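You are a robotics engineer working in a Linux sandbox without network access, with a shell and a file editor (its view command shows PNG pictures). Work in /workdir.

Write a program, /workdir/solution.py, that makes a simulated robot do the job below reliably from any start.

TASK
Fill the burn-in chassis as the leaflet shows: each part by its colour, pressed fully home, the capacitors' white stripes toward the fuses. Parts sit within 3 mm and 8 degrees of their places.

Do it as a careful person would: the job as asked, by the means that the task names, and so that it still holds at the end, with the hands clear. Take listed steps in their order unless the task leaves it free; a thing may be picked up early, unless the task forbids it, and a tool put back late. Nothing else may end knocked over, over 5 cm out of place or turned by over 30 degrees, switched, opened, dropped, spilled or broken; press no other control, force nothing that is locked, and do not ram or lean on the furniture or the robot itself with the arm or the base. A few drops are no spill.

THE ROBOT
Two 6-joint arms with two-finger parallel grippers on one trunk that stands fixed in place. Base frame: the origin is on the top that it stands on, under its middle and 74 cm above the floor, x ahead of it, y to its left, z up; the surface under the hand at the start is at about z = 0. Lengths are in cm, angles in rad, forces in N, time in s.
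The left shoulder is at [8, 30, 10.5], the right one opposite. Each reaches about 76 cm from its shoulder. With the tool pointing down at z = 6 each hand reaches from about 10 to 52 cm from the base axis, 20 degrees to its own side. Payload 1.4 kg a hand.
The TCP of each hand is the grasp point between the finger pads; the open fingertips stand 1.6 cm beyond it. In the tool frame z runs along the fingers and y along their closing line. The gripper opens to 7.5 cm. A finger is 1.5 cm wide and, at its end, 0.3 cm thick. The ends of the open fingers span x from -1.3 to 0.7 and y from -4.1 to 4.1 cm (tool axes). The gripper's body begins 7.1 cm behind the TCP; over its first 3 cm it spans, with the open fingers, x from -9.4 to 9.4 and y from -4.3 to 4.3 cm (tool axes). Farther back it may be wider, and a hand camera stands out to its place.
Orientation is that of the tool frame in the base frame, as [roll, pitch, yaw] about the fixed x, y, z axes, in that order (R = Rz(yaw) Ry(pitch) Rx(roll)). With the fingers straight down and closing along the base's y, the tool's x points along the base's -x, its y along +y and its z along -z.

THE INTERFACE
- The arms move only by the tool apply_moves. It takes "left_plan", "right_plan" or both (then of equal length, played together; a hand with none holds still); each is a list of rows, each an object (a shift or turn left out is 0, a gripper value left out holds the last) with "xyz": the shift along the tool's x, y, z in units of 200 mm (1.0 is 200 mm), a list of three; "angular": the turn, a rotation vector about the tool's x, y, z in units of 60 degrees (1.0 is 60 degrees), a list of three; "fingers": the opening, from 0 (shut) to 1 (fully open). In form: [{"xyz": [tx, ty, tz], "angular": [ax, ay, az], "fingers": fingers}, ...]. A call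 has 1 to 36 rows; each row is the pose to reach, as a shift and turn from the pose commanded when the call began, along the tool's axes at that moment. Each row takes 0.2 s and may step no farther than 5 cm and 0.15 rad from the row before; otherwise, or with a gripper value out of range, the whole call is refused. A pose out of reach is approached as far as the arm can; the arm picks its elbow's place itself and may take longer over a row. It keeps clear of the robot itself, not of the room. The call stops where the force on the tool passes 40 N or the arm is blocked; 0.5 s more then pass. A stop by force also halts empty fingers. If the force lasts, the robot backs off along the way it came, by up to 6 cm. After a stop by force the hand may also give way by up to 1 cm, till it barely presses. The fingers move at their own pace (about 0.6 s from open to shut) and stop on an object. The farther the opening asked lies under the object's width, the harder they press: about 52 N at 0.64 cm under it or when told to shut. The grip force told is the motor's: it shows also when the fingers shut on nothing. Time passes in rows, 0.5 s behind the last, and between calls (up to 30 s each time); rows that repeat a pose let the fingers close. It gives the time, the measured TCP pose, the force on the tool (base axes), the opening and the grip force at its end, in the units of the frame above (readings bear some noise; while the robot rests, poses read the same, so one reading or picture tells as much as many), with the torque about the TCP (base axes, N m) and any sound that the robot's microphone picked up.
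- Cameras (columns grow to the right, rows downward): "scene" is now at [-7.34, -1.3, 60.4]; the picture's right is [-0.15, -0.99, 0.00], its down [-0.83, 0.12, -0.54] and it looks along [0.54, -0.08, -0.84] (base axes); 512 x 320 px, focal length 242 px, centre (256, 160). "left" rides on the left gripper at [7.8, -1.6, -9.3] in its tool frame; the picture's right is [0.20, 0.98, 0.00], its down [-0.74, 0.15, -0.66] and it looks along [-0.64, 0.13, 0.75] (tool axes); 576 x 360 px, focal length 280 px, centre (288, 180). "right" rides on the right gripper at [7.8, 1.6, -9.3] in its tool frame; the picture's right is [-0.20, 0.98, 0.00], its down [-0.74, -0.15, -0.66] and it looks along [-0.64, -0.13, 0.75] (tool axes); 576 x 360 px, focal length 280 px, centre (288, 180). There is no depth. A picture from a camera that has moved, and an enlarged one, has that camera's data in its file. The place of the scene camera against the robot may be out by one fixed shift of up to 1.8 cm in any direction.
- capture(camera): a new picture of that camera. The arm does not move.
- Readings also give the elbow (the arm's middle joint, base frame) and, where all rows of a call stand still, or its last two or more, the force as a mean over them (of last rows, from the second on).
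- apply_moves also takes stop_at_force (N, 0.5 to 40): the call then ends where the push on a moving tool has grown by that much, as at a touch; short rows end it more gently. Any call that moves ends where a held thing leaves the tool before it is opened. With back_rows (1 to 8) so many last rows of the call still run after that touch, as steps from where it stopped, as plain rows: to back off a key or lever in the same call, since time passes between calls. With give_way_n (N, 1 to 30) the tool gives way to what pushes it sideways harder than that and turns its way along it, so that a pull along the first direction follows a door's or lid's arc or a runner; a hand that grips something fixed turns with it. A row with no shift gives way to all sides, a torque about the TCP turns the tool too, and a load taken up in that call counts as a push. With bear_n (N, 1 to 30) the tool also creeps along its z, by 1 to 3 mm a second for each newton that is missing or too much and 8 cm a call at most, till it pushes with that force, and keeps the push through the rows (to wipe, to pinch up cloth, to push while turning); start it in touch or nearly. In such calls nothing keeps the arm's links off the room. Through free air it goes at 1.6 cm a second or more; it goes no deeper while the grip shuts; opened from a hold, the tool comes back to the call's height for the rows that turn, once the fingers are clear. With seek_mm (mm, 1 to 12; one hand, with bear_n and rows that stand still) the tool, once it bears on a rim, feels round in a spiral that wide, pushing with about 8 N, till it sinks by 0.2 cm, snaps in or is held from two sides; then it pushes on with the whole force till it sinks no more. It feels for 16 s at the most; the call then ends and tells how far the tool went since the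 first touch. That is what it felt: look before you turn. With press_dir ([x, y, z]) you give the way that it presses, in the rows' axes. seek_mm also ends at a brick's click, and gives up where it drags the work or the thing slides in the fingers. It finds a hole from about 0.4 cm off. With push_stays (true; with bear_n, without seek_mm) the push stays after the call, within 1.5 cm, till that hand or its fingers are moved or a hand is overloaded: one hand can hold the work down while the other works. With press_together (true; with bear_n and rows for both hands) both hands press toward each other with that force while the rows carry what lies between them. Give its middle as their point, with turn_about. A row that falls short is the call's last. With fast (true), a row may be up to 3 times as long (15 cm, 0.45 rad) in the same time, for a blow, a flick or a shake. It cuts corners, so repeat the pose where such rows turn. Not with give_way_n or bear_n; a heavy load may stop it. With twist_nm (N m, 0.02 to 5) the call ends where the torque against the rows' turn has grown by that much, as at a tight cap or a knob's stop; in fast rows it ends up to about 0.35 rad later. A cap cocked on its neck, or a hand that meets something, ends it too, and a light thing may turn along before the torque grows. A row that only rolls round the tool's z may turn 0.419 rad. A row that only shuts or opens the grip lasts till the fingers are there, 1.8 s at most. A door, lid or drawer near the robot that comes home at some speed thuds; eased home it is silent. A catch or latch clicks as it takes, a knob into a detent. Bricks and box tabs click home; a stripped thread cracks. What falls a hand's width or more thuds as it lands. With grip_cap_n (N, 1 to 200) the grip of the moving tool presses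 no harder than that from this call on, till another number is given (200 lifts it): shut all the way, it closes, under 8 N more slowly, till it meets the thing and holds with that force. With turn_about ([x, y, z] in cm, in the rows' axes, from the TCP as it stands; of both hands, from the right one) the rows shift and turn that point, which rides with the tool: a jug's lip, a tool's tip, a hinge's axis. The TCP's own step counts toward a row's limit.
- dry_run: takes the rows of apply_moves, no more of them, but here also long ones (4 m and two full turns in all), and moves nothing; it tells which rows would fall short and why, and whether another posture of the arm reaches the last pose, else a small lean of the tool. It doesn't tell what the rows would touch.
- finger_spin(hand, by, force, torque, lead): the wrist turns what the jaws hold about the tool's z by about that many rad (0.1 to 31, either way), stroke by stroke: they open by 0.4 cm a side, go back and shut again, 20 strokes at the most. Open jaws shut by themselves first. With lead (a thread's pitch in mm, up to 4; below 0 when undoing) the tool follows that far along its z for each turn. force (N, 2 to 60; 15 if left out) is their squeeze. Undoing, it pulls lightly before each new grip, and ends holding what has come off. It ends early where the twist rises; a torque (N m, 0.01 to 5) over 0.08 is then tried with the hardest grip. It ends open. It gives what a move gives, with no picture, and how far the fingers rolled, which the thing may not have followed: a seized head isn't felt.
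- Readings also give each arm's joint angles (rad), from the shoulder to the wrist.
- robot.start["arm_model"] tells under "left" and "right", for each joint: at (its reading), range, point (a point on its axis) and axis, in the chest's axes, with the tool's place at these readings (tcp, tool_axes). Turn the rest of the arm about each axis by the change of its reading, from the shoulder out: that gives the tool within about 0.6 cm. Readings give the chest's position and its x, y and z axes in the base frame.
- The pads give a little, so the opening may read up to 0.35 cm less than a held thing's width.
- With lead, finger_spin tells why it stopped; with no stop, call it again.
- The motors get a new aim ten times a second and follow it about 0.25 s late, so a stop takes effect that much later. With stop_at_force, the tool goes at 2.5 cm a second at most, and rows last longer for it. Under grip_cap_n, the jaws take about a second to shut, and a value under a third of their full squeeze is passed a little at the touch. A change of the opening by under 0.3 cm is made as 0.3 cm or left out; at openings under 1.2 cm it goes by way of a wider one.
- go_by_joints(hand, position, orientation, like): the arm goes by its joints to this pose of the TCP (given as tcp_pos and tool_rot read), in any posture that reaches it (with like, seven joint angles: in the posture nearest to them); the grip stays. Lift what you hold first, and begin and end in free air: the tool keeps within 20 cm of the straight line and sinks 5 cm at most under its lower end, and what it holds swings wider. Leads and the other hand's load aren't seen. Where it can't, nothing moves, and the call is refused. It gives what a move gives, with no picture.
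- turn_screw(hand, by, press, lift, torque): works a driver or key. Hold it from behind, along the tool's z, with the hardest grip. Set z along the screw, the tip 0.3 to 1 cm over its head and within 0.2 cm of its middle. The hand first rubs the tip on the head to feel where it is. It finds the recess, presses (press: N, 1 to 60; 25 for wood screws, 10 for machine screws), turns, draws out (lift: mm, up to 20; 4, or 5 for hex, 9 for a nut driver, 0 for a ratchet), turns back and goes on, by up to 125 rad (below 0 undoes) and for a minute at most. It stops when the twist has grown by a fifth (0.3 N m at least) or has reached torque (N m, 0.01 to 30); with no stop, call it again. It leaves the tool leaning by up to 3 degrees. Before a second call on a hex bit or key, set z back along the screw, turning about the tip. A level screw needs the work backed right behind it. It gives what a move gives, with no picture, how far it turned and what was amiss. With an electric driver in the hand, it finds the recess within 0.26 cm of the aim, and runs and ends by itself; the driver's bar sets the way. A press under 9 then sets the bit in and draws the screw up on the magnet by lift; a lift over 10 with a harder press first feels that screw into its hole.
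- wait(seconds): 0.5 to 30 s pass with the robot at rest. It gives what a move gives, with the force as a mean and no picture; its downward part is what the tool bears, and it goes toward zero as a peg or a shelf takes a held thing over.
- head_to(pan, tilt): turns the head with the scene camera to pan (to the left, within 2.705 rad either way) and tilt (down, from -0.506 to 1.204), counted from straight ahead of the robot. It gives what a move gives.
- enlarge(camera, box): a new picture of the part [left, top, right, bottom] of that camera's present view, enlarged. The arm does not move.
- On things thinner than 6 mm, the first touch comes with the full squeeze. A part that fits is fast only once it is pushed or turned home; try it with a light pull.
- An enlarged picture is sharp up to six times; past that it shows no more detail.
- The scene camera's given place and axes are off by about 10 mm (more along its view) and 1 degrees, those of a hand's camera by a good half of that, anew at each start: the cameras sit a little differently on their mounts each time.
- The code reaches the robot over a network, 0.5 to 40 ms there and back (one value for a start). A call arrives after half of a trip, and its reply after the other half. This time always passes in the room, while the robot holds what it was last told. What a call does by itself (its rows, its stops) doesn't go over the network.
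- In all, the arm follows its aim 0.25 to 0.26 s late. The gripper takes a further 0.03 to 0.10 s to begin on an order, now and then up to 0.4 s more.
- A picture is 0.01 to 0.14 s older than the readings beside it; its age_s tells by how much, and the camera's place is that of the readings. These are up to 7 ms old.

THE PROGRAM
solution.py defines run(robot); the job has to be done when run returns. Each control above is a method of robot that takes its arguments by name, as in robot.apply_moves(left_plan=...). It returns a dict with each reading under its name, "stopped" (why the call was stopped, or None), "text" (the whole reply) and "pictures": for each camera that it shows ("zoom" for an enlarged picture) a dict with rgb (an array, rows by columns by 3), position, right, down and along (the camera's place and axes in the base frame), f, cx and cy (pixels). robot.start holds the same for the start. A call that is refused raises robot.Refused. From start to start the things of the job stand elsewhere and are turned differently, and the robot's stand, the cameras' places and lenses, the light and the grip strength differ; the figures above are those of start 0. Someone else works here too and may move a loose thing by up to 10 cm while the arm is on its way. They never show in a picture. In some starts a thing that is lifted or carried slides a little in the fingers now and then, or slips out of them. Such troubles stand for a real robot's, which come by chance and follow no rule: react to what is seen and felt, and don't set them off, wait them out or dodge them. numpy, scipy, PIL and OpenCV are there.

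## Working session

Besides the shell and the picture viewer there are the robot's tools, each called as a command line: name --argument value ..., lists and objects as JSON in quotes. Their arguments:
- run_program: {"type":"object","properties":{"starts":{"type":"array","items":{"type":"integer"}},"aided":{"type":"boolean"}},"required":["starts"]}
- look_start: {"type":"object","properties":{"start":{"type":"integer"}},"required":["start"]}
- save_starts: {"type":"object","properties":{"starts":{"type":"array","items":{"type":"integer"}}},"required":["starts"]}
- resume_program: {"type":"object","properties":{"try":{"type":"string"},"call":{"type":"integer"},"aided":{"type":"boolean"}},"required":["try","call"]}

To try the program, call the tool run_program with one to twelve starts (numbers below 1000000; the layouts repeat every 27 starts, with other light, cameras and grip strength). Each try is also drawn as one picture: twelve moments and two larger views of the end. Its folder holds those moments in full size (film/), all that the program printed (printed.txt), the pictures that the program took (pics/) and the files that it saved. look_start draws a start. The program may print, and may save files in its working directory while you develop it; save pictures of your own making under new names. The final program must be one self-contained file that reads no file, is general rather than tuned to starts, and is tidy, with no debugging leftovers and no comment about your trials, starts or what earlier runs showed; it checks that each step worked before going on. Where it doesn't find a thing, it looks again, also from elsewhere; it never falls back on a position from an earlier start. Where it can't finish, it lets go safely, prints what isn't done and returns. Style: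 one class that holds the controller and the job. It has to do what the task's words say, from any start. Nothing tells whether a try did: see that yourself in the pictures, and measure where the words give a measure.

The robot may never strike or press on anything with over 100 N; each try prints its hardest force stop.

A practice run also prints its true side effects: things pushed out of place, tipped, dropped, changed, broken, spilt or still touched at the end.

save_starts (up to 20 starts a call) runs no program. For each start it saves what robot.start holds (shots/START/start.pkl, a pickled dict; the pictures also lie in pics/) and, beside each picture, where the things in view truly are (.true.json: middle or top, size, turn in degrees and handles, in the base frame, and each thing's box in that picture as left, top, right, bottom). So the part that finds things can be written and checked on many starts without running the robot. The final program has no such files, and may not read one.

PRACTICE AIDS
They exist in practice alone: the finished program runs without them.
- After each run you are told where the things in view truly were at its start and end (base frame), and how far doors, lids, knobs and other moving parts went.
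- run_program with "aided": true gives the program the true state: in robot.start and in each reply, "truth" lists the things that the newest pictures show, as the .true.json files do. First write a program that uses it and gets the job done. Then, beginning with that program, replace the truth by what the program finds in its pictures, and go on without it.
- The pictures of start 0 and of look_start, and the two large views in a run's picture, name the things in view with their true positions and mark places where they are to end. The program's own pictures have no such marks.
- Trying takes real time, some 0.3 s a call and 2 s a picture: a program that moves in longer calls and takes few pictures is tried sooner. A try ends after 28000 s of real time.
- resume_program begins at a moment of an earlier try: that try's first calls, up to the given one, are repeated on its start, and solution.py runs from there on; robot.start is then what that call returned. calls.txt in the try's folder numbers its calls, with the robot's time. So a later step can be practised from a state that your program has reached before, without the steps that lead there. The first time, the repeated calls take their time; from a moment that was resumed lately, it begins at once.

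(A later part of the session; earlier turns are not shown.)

```bash
cd /workdir && ls -la . src dev && wc -l src/*.py
```

```text
.:
total 112
drwxr-xr-x  9 agent agent  4096 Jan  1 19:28 .
drwxr-xr-x 22 root  root   4096 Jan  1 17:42 ..
drwxr-xr-x  2 agent agent  4096 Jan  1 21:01 __pycache__
drwxr-xr-x  2 agent agent  4096 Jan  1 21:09 dev
drwxr-xr-x  2 agent agent  4096 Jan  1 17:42 pics
drwxr-xr-x 43 agent agent  4096 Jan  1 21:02 runs
drwxr-xr-x 32 agent agent  4096 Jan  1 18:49 shots
-rw-r--r--  1 agent agent 67311 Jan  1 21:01 solution.py
drwxr-xr-x  2 agent agent  4096 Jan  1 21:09 src
drwxr-xr-x  3 agent agent  4096 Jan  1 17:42 start0

dev:
total 148
drwxr-xr-x 2 agent agent 4096 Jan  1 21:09 .
drwxr-xr-x 9 agent agent 4096 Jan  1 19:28 ..
-rw-r--r-- 1 agent agent 3052 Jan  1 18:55 base.py
-rw-r--r-- 1 agent agent 5490 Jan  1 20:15 ctl.py
-rw-r--r-- 1 agent agent  349 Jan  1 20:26 data.py
-rw-r--r-- 1 agent agent  805 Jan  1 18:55 e1.py
-rw-r--r-- 1 agent agent 3329 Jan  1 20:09 e10.py
-rw-r--r-- 1 agent agent 1489 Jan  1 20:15 e11.py
-rw-r--r-- 1 agent agent  204 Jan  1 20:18 e12.py
-rw-r--r-- 1 agent agent 2755 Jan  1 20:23 e13.py
-rw-r--r-- 1 agent agent 1090 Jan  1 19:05 e2.py
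-rw-r--r-- 1 agent agent 1196 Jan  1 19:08 e3.py
-rw-r--r-- 1 agent agent  998 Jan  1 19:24 e4.py
-rw-r--r-- 1 agent agent 1585 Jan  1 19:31 e5.py
-rw-r--r-- 1 agent agent 1627 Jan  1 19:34 e6.py
-rw-r--r-- 1 agent agent 1917 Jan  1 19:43 e7.py
-rw-r--r-- 1 agent agent 1579 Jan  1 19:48 e8.py
-rw-r--r-- 1 agent agent 1230 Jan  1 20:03 e9.py
-rw-r--r-- 1 agent agent 2996 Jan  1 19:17 fitcal.py
-rw-r--r-- 1 agent agent 1326 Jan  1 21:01 harness.py
-rw-r--r-- 1 agent agent 1783 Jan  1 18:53 kin.py
-rw-r--r-- 1 agent agent 1903 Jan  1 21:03 lib.py
-rwxr-xr-x 1 agent agent  165 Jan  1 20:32 mk.sh
-rw-r--r-- 1 agent agent  957 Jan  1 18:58 mont.py
-rw-r--r-- 1 agent agent 1672 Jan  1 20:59 r1.py
-rw-r--r-- 1 agent agent 1558 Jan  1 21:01 r2.py
-rw-r--r-- 1 agent agent 1141 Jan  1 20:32 s1.py
-rw-r--r-- 1 agent agent 1055 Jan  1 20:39 t1.py
-rw-r--r-- 1 agent agent 1926 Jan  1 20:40 t2.py
-rw-r--r-- 1 agent agent 1489 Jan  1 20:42 t3.py
-rw-r--r-- 1 agent agent 1507 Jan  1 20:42 t4.py
-rw-r--r-- 1 agent agent 1527 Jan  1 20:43 t5.py
-rw-r--r-- 1 agent agent 1548 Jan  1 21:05 t6.py
-rw-r--r-- 1 agent agent 1777 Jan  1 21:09 t7.py
-rw-r--r-- 1 agent agent 3415 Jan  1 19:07 vis0.py
-rw-r--r-- 1 agent agent 3351 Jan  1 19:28 vis1.py

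src:
total 112
drwxr-xr-x 2 agent agent  4096 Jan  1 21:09 .
drwxr-xr-x 9 agent agent  4096 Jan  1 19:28 ..
-rw-r--r-- 1 agent agent   704 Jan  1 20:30 00_head.py
-rw-r--r-- 1 agent agent  7172 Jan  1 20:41 10_geom.py
-rw-r--r-- 1 agent agent  8809 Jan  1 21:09 20_models.py
-rw-r--r-- 1 agent agent  5071 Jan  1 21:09 25_hand.py
-rw-r--r-- 1 agent agent 18402 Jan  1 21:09 30_vision.py
-rw-r--r-- 1 agent agent  6332 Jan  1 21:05 35_find.py
-rw-r--r-- 1 agent agent  6480 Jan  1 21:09 40_plan.py
-rw-r--r-- 1 agent agent 10446 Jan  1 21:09 50_ctl.py
-rw-r--r-- 1 agent agent  9793 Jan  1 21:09 55_cal.py
-rw-r--r-- 1 agent agent  8533 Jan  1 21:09 60_plan.py
   18 src/00_head.py
  178 src/10_geom.py
  180 src/20_models.py
  101 src/25_hand.py
  351 src/30_vision.py
  121 src/35_find.py
  136 src/40_plan.py
  198 src/50_ctl.py
  175 src/55_cal.py
  135 src/60_plan.py
 1593 total
```

```bash
cd /workdir && cat src/00_head.py src/10_geom.py src/20_models.py src/25_hand.py
```

```text
"""Fill the burn-in chassis as its leaflet shows.

Each part is found with the head and hand cameras, picked up however it lies, passed from
hand to hand until it is held pins down, lined up over its socket by eye and pressed home.

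Lengths are in cm. The world frame lies on the table under the middle of the chassis, with x
from the fuses to the capacitors. A part's frame lies in the middle of its body, with z along
its pins and, on a capacitor, x toward the stripe.
"""
from itertools import product
from types import SimpleNamespace as Record

import cv2
import numpy as np
from scipy.optimize import least_squares
from scipy.spatial import ConvexHull
from scipy.spatial.transform import Rotation


# ---------------------------------------------------------------- geometry

EX, EY, EZ = np.eye(3)
DOWN = np.diag([-1.0, 1.0, -1.0])
HALF_TURN = np.diag([-1.0, -1.0, 1.0, 1.0])


def length(v):
    return np.linalg.norm(v, axis=-1)


def unit(v):
    return v / np.maximum(length(v), 1e-9)[..., None]


def ramp(x, low, high):
    return np.clip((x - low) / (high - low), 0, 1)


def turn(vector):
    """Rotation matrices of rotation vectors."""
    vector = np.array(vector, float)
    return Rotation.from_rotvec(vector.reshape(-1, 3)).as_matrix().reshape(vector.shape + (3,))


def about(axis, angle):
    return turn(np.asarray(angle, float)[..., None] * axis)


def rotvec(matrix):
    return Rotation.from_matrix(matrix.reshape(-1, 3, 3)).as_rotvec().reshape(matrix.shape[:-1])


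def rigid(rotation=np.eye(3), at=(0, 0, 0)):
    """Poses from rotations and positions."""
    at = np.asarray(at, float)
    pose = np.zeros(np.broadcast_shapes(rotation.shape[:-2], at.shape[:-1]) + (4, 4))
    pose[..., :3, :3], pose[..., :3, 3], pose[..., 3, 3] = rotation, at, 1
    return pose


def shift(vector):
    return rigid(at=vector)


def invert(pose):
    back = pose[..., :3, :3].swapaxes(-1, -2)
    return rigid(back, -(back @ pose[..., :3, 3:])[..., 0])


def carry(pose, points):
    """The points (n, 3) as each of the poses carries them."""
    return np.asarray(points) @ pose[..., :3, :3].swapaxes(-1, -2) + pose[..., None, :3, 3]


def nudge(pose, step):
    """The pose shifted by step[:3] and turned about its own origin by step[3:]."""
    step = np.asarray(step, float)
    return rigid(turn(step[..., 3:]) @ pose[..., :3, :3], pose[..., :3, 3] + step[..., :3])


def gap(start, end):
    """The step that nudges one pose to the other."""
    spin = rotvec(end[..., :3, :3] @ start[..., :3, :3].swapaxes(-1, -2))
    return np.concatenate([end[..., :3, 3] - start[..., :3, 3], spin], -1)


def grid(*axes):
    return np.stack(np.meshgrid(*axes, indexing="ij"), -1).reshape(-1, len(axes)).astype(float)


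def corners(centre, half):
    return np.asarray(centre) + grid(*[(-h, h) for h in half])


def drum(radius, levels, sides=12, centre=(0, 0)):
    """Corner points of an upright cylinder."""
    angle, z = grid(np.arange(sides) * 2 * np.pi / sides, levels).T
    return np.c_[centre[0] + radius * np.cos(angle), centre[1] + radius * np.sin(angle), z]


def solid(points):
    """The convex body spanned by the points: its corners and its face planes."""
    planes = np.unique(ConvexHull(points).equations.round(4) + 0.0, axis=0)
    return Record(points=np.asarray(points, float), planes=planes)


def moved(body, pose):
    return Record(points=carry(pose, body.points), planes=body.planes @ invert(pose))


def distance(bodies, points, limit=3.0):
    """How far each point is outside the nearest body, up to the limit; negative inside."""
    flat = np.ascontiguousarray(points.reshape(-1, 3).T, np.float32)
    nearest = np.full(flat.shape[1], limit, np.float32)
    for body in bodies:
        near = np.ones(len(nearest), bool)
        for axis, low, high in zip(flat, body.points.min(0), body.points.max(0)):
            near &= (axis > np.float32(low - limit)) & (axis < np.float32(high + limit))
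        index = np.flatnonzero(near)
        planes = body.planes.astype(np.float32)
        outside = (planes[:, :3] @ flat.take(index, 1) + planes[:, 3:]).max(0)
        nearest[index] = np.minimum(nearest[index], outside)
    return nearest.reshape(points.shape[:-1])


def pierce(body, origin, rays):
    """How many ray lengths from the origin each ray enters the body; infinite if it misses."""
    height = body.planes[:, :3] @ origin + body.planes[:, 3]
    rate = body.planes[:, :3] @ rays.T + 1e-12
    cross = -height[:, None] / rate
    enter = np.where(rate < 0, cross, 0).max(0)
    leave = np.where(rate > 0, cross, np.inf).min(0)
    return np.where(enter < leave, enter, np.inf)


# ---------------------------------------------------------------- arm kinematics

JOINTS = [0, 1, 3, 4, 5, 6]


def make_chain(model, chest):
    """An arm's kinematics. Its joints count from the posture of the model, wrist squared."""
    axes = unit(np.array(model["axis"])[JOINTS]) @ chest[:3, :3].T
    signs = np.sign(np.sum(axes * [EZ, EY, EY, EY, -EX, -EZ], 1))
    limits = (np.array(model["range"]) - np.array(model["at"])[:, None])[JOINTS]
    limits = np.sort(limits * signs[:, None], 1)
    tool = Rotation.from_matrix(np.array(model["tool_axes"]).T).as_matrix()
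    chain = Record(axes=axes * signs[:, None], tool=chest @ rigid(tool, model["tcp"]),
                   points=carry(chest, np.array(model["point"])[JOINTS]))
    square = np.arcsin(chain.axes[5] @ chain.axes[1]) * np.eye(6)[4]
    chain.tool, chain.points, chain.axes = forward(chain, square)
    chain.low, chain.high = limits.T - square
    points, axes = chain.points, chain.axes
    chain.wrist = points[5] + axes[5] * ((points[4] - points[5]) @ axes[5])
    return chain


def forward(chain, q):
    """The tool's pose, and a point and the axis of each joint, at these joint angles."""
    pose, points, axes = rigid(at=np.zeros(q.shape[:-1] + (3,))), [], []
    for i, (point, axis) in enumerate(zip(chain.points, chain.axes)):
        points.append(pose[..., :3, :3] @ point + pose[..., :3, 3])
        axes.append(pose[..., :3, :3] @ axis)
        spin = about(axis, q[..., i])
        pose = pose @ rigid(spin, point - spin @ point)
    return pose @ chain.tool, np.stack(points, -2), np.stack(axes, -2)


def inverse(chain, pose):
    """The joint angles for tool poses, and whether the arm is long enough for them."""
    points, axes = chain.points, chain.axes
    side, out = axes[1], np.cross(axes[1], axes[0])
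    motion = pose @ invert(chain.tool)
    wrist = motion[..., :3, :3] @ chain.wrist + motion[..., :3, 3] - points[0]
    radius = np.maximum(np.hypot(wrist @ out, wrist @ side), 1.0)
    offset = (chain.wrist - points[0]) @ side
    swing = np.arctan2(wrist @ side, wrist @ out) - np.arcsin(offset / radius)
    basis = np.array([axes[4], axes[1], axes[5]])
    rest = basis @ about(axes[0], -swing) @ motion[..., :3, :3] @ basis.T
    pitch = np.arctan2(rest[..., 0, 2], rest[..., 2, 2])
    yaw = -np.arcsin(np.clip(rest[..., 1, 2], -1, 1))
    roll = np.arctan2(rest[..., 1, 0], rest[..., 1, 1])
    shoulder, elbow, bend, end = (np.r_[points[1:4], [chain.wrist]] - points[0]) @ (out + 1j * axes[0])
    goal = radius + 1j * (wrist @ axes[0]) - (end - bend) * np.exp(-1j * pitch) - shoulder
    upper, fore = elbow - shoulder, bend - elbow
    cosine = (abs(goal) ** 2 - abs(upper) ** 2 - abs(fore) ** 2) / (2 * abs(upper * fore))
    fold = np.arccos(np.clip(cosine, -1, 1)) + np.angle(fore / upper)
    lift = -np.angle(goal / (upper + fore * np.exp(-1j * fold)))
    flex = (pitch - lift - fold + np.pi) % (2 * np.pi) - np.pi
    return np.stack([swing, lift, fold, flex, yaw, roll], -1), abs(cosine) < 1


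def jacobian(chain, q, point):
    """How a point that rides with the tool shifts, and how the tool turns, with each joint."""
    _, points, axes = forward(chain, q)
    return np.r_[np.cross(axes, point - points).T, axes.T]


# ---------------------------------------------------------------- the kit

SOCKET_TOP = 4.2
PANEL_TOP = 3.65
BOARD_TOP = 0.8
STRIPE = 0.48  # half the angle that a capacitor's stripe spans
DISC = 0.87  # radius of the bare metal on a capacitor's top

# half: half sizes of the body; pins: x, y and half sizes of each pin; pin: their length.
KINDS = {
    "capacitor": Record(half=(1.24, 1.24, 1.97), bevel=0.15, pin=0.86, socket=(1.6, 1.6),
                        pins=[(x, 0, 0.08, 0.08) for x in (-0.5, 0.5)]),
    "relay": Record(half=(1.3, 1.4, 1.5), bevel=0.17, pin=1.1, socket=(1.7, 1.8),
                    pins=[(x, 0, 0.04, 0.26) for x in (-0.75, 0.75)]
                    + [(0, y, 0.26, 0.04) for y in (-0.8, 0.8)]),
    "link": Record(half=(0.6, 1.55, 1.29), bevel=0.33, pin=1.6, socket=(1.6, 1.9),
                   pins=[(0, y, 0.16, 0.16) for y in (-0.95, 0.95)]),
    "fuse": Record(half=(0.44, 1.45, 1.12), bevel=0.1, pin=1.16, socket=(1.6, 1.9),
                   pins=[(0, y, 0.04, 0.36) for y in (-0.8, 0.8)]),
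}
COLOURS = {"relay": ("orange",), "link": ("red",), "capacitor": ("blue", "brown"), "fuse": ("blue", "yellow")}
# The parts that a patch of each colour may belong to.
LOOKALIKES = {"blue": [("capacitor", "blue"), ("fuse", "blue")], "red": [("link", "red")],
              "orange": [("capacitor", "brown"), ("relay", "orange")], "yellow": [("fuse", "yellow")]}
FLANGE = Record(centre=(0, 0, -0.93), half=(0.53, 1.54, 0.19))  # the rim on a fuse's top

# The sockets, in the order of the leaflet's steps.
SOCKETS = {
    "C1": ("capacitor", 5.3, 10.8), "C2": ("capacitor", 5.3, 5.4),
    "C3": ("capacitor", 5.3, 0.0), "C4": ("capacitor", 5.3, -5.4),
    "K1": ("relay", -0.1, 8.1), "K2": ("relay", -0.1, 2.7), "K3": ("relay", -0.1, -2.7),
    "J1": ("link", 5.3, -10.8), "J2": ("link", -0.1, -10.8),
    "F1": ("fuse", -5.3, 10.8), "F2": ("fuse", -5.3, 5.4),
    "F3": ("fuse", -5.3, 0.0), "F4": ("fuse", -5.3, -5.4),
}
HOLE_PLAY = 0.1  # how far a hole is wider than its pin on each side
CHASSIS_HALF = (8.7, 14.2)
HOLDERS = [(9.1, 19), (9.1, 25), (9.1, -19), (9.1, -25), (1.1, 19), (1.1, 25.5), (1.1, -19), (1.1, -25.5),
           (-6.9, 19), (-6.9, 25.5), (-6.9, -19), (-6.9, -25.5), (-12.4, 19)]

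WORK_AREA = Record(centre=(-3, 0), half=(31, 52))  # where loose parts are looked for

# The green panel in the leaflet's view from above: its corners as places on the chassis, the
# heights of its lower and upper edge, its width, and the standing leaflet around its middle.
PANEL_CORNERS = grid((-8.1, 8.1), (-13.5, 13.5))
PANEL_LEVELS = (2.6, 9.9)
PANEL_WIDTH = 12.9
LEAFLET = np.array([(x, y, z) for x, z in ((-3.5, 0), (10.0, 26.6), (16.0, 0)) for y in (-8.5, 33.8)])

TINT, PALE, METAL = range(3)  # what a patch of surface looks like


def block(x, y, half, low, high):
    return corners((x, y, (low + high) / 2), (*half, (high - low) / 2))


def rounded(centre, half, bevel):
    """Points on the corners of a box with rounded edges."""
    ball = unit(grid(*[(0, 0.45, 1)] * 3)[1:]) * bevel + np.subtract(half, bevel)
    return np.concatenate([centre + ball * signs for signs in corners((0, 0, 0), (1, 1, 1))])


def spread(half, step):
    """The middles of equal pieces, about a step long, of the range from -half to half."""
    count = max(1, round(2 * half / step))
    return ((np.arange(count) + 0.5) / count * 2 - 1) * half


def box_skin(centre, half, step, look):
    """Patches on a box, as rows of position, normal, area and look."""
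    faces = []
    for axis, sign in product(range(3), (-1, 1)):
        points = grid(*[[sign * h] if i == axis else spread(h, step) for i, h in enumerate(half)])
        area = 4 * np.prod(half) / half[axis] / len(points)
        faces.append(np.c_[points + centre, np.tile([*np.eye(3)[axis] * sign, area, look], (len(points), 1))])
    return np.concatenate(faces)


def on_stripe(points, margin=0.0):
    return (abs(np.arctan2(points[:, 1], points[:, 0])) < STRIPE + margin) & (points[:, 2] < 1.35)


def part_skin(name, step):
    """Patches on a part's body and pins."""
    kind = KINDS[name]
    skin = box_skin((0, 0, 0), kind.half, step, TINT)
    if name == "capacitor":
        radius, _, half = kind.half
        ends = skin[(skin[:, 5] != 0) & (length(skin[:, :2]) < radius)]
        ends[(ends[:, 2] < 0) & (length(ends[:, :2]) < DISC), 7] = PALE
        angle, z = grid(spread(np.pi, step / radius), spread(half, step)).T
        out = np.c_[np.cos(angle), np.sin(angle)]
        area = np.full(len(z), 4 * np.pi * radius * half / len(z))
        skin = np.r_[ends, np.c_[out * radius, z, out, 0 * z, area, 0 * z]]
        skin[on_stripe(skin), 7] = PALE
    pins = [box_skin((x, y, kind.half[2] + kind.pin / 2), (hx, hy, kind.pin / 2), step * 0.8, METAL)
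            for x, y, hx, hy in kind.pins]
    pins = np.concatenate(pins)
    pins[:, 6] *= np.clip(0.25 * skin[:, 6].sum() / pins[:, 6].sum(), 1, 5)  # thin pins count for more
    return np.r_[skin, pins]


def ring_marks(centre, radius, normal, count):
    """The edge of a round mark, as rows of position, direction into the mark and normal."""
    out = drum(1, [0], count)
    return np.c_[centre + out * radius, -out, np.tile(normal, (count, 1))]


def part_shape(name):
    """What the cameras and the planner know of a kind of part."""
    kind = KINDS[name]
    radius, _, half = kind.half
    pieces, marks = [rounded((0, 0, 0), kind.half, kind.bevel)], np.zeros((0, 9))
    body = corners((0, 0, 0), kind.half)
    if name == "fuse":
        pieces.append(rounded(FLANGE.centre, FLANGE.half, kind.bevel))
    if name == "capacitor":
        body = drum(radius, (-half, half))
        pieces = [np.concatenate([
            drum(radius - kind.bevel * (1 - np.cos(a)), np.array([-1, 1]) * (half - kind.bevel * (1 - np.sin(a))), 48)
            for a in np.linspace(0, np.pi / 2, 4)])]
        marks = ring_marks(-half * EZ, DISC, -EZ, 36)
        marks = marks[~on_stripe(marks, 0.2)]
        for sign, z in product((-1, 1), np.linspace(-1.6, 1.0, 20)):
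            out, along, _ = about(EZ, sign * STRIPE).T
            marks = np.r_[marks, [[*out * radius + z * EZ, *-sign * along, *out]]]
        for sign, r in product((-1, 1), np.linspace(DISC + 0.1, radius - 0.1, 4)):
            out, along, _ = about(EZ, sign * STRIPE).T
            marks = np.r_[marks, [[*out * r - half * EZ, *-sign * along, *-EZ]]]
    pins = np.concatenate([block(x, y, (hx, hy), half, half + kind.pin) for x, y, hx, hy in kind.pins])
    skin = part_skin(name, 1.1)
    skin = skin[skin[:, 7] != METAL]
    return Record(name=name, half=np.array(kind.half), pieces=pieces, marks=marks, body=solid(body),
                  pins=solid(pins), coarse=part_skin(name, 0.42), fine=part_skin(name, 0.14),
                  probes=np.r_[body, skin[:, :3]], area=skin[:, 6].sum() / 4,
                  tips=np.array([(x, y, half + kind.pin) for x, y, _, _ in kind.pins]))


def chassis_shape():
    """The white sockets with their holes, on the green panel."""
    pieces, marks = [], []
    xy = grid(spread(CHASSIS_HALF[0] - 0.3, 0.9), spread(CHASSIS_HALF[1] - 0.3, 0.9))
    white = np.zeros(len(xy), bool)
    for name, x, y in SOCKETS.values():
        kind = KINDS[name]
        pieces.append(block(x, y, kind.socket, PANEL_TOP, SOCKET_TOP))
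        white |= (abs(xy - (x, y)) < kind.socket).all(1)
        for px, py, hx, hy in kind.pins:
            centre = np.array([x + px, y + py, SOCKET_TOP])
            if hx == hy:
                marks.append(ring_marks(centre, hx + HOLE_PLAY, EZ, 10))
            else:
                rim = box_skin(centre, (hx + HOLE_PLAY, hy + HOLE_PLAY, 1e-3), 0.25, 0)
                rim = rim[rim[:, 5] == 0]
                marks.append(np.c_[rim[:, :3], -rim[:, 3:6], np.tile(EZ, (len(rim), 1))])
    skin = np.c_[xy, np.where(white, SOCKET_TOP, PANEL_TOP), np.tile([*EZ, 0.8], (len(xy), 1)),
                 np.where(white, PALE, TINT)]
    return Record(name="chassis", pieces=pieces, marks=np.concatenate(marks), coarse=skin, fine=skin)


def home_pose(socket):
    """The pose of a part that is fully home in the socket."""
    name, x, y = SOCKETS[socket]
    return rigid(DOWN, (x, y, SOCKET_TOP + KINDS[name].half[2]))


def fixtures():
    """The table, the kit board with its holders, and the chassis."""
    blocks = [block(0, 0, (90, 90), -5, 0), block(-1, 0, (16, 36), -1, BOARD_TOP),
              block(0, 0, CHASSIS_HALF, 0, PANEL_TOP)]
    blocks += [block(x, y, KINDS[name].socket, 0, SOCKET_TOP) for name, x, y in SOCKETS.values()]
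    blocks += [block(x, y, (1.9, 1.6) if (x, y) == HOLDERS[2] else (1.6, 1.9), 0, 2.6) for x, y in HOLDERS]
    return [solid(points) for points in blocks]


SHAPES = {name: part_shape(name) for name in KINDS}
CHASSIS = chassis_shape()
FIXTURES = fixtures()


# ---------------------------------------------------------------- the gripper, in its tool frame

TIP = 1.6  # how far the fingertips stand beyond the TCP
# Cross sections of a finger: z, least and greatest x, and thickness.
FINGER = np.array([(TIP, -0.55, 0.65, 0.3), (-0.7, -2.6, 0.7, 0.7), (-4.9, -7.3, 0.7, 2.3), (-6.5, -10.0, 0.7, 2.3)])
APEX = np.array([0.7, 0, TIP])  # the corner of the shut fingertips that the hand's camera sees
PALM = Record(centre=(-4.4, 0, -8.0), half=(5.2, 4.4, 2.1))
MOTOR = Record(centre=(-4.4, 0, -15.5), half=(3.2, 3.2, 5.5))
# The points at which a gripper stands out farthest.
OUTPOSTS = np.r_[grid((-9.6, 0.8), (-4.4, 4.4), (-5.5, -10)), grid([10], (-3.6, 3.6), (-7.4, -11.8)),
                 grid((-7.6, -1.2), (-3.2, 3.2), [-21]), grid([0], (-3, 3), [TIP])]


def camera_blocks(side):
    return [Record(centre=(8.0, 1.4 * side, -9.6), half=(2.0, 2.2, 2.2)),
            Record(centre=(3.0, 0.7 * side, -10.6), half=(3.5, 2.2, 1.2))]


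def finger_bodies(width, opened=0.0):
    """The fingers at this opening, with the room that they take in opening further."""
    sections = [np.array([(x, y, z) for x in (low, high) for y in (width / 2, width / 2 + thick + opened)])
                for z, low, high, thick in FINGER]
    return [solid(np.r_[a, b] * (1, sign, 1)) for a, b in zip(sections, sections[1:]) for sign in (-1, 1)]


def hand_bodies(width, sides, opened=0.0):
    """The gripper as convex bodies, with a camera on each of the given sides."""
    blocks = [PALM, MOTOR] + [piece for side in sides for piece in camera_blocks(side)]
    return finger_bodies(width, opened) + [solid(corners(b.centre, b.half)) for b in blocks]


def finger_points(width, opened=0.0):
    """Points all over the fingers, closest together at their tips."""
    points = []
    for z in TIP - np.array([0, 0.4, 0.8, 1.2, 1.7, 2.3, 3.0, 3.8, 4.7, 5.6, 6.5]):
        low, high, thick = (np.interp(-z, -FINGER[:, 0], FINGER[:, i]) for i in (1, 2, 3))
        across = np.linspace(low, high, 3 if z > 0.5 else 5)
        points.append(grid(across, (width / 2, width / 2 + thick + opened), [z]))
    points = np.concatenate(points)
    return np.r_[points, points * (1, -1, 1)]


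def bulk_points(sides):
    """Points on the rest of the gripper."""
    blocks = [PALM, MOTOR] + [piece for side in sides for piece in camera_blocks(side)]
    points = []
    for piece in blocks:
        cells = grid(*[np.linspace(-1, 1, 2 + int(h / 1.6)) for h in piece.half])
        points.append(piece.centre + cells[abs(cells).max(1) == 1] * piece.half)
    return np.concatenate(points)


# ---------------------------------------------------------------- the robot, in its base frame

LAG = np.array([6, 6, 16, 13, 12, 12]) / 1000  # how far friction keeps each joint behind its aim
PLAY = np.array([3.7, 1.4, 0.6, 1.8, 2.0, 4.0]) / 1000  # how far each link trails its motor
SCATTER = np.array([1.3, 2.8, 4.5, 2.5, 2.0, 4.0]) / 1000  # how far a small move of a joint may miss
STIFFNESS = np.array([80, 80, 80, 40, 10, 10]) * 100.0  # N cm a radian
# How far the stand, and each arm's joints, base and tool, may be from where they are told to be.
ERROR_SIZES = np.r_[1.5, 1.5, 0.2, 0.003, 0.003, 0.02,
                    np.tile(np.repeat([0.03, 0.03, 0.4, 0.015, 0.15, 0.01], 3), 2)]
LIMB = 4.5  # radius of the arm's links
OPEN = 7.5
TRUNK = solid(block(-2, 0, (6, 5), 0, 65))
AISLE = solid(block(30, 66, (40, 19), -10, 80))  # kept free beside the table's left edge
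MEETING_ZONE = ((16, -8, 9), (30, 8, 18))  # where a part is passed from hand to hand
PARKING = {"left": rigid(about(EY, -0.35) @ DOWN, (30, 32, 20)),
           "right": rigid(about(EZ, -1.3) @ about(EY, -0.2) @ DOWN, (13, -54, 18))}


def friction_lag(chain, q):
    """How far each joint stays behind its aim; the shoulder's friction grows with its load."""
    _, points, axes = forward(chain, q)
    elbow, wrist = (points[2:4] - points[1]) @ np.cross(axes[1], axes[0])
    return LAG + np.eye(6)[1] * 0.137e-3 * abs(1.2 * elbow + 2.5 * wrist + 6)


def own_room(chain, q):
    """How far the gripper stays from the foot and the upper arm of its own arm."""
    pose, points, _ = forward(chain, q)
    hand = carry(pose, OUTPOSTS)
    foot, shoulder, elbow = (points[..., None, i, :] for i in range(3))
    room = []
    for start, end in ((foot - 6 * EZ, foot + 4 * EZ), (shoulder, elbow)):
        along = np.sum((hand - start) * (end - start), -1) / length(end - start) ** 2
        room.append(length(hand - start - along.clip(0, 1)[..., None] * (end - start)).min(-1))
    return np.minimum(*room) - 6.5


def limb_points(chain, q):
    """Points along the middle of the upper arm, the forearm and the wrist, five on each."""
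    points = forward(chain, q)[1][..., 1:5, :]
    along = np.linspace(0, 1, 5)[:, None]
    return points[..., :-1, None, :] * (1 - along) + points[..., 1:, None, :] * along


def limb_body(line):
    ball = unit(np.r_[np.eye(3), -np.eye(3), corners((0, 0, 0), (1, 1, 1))]) * LIMB * 1.1
    return solid(np.r_[line[0] + ball, line[-1] + ball])
```

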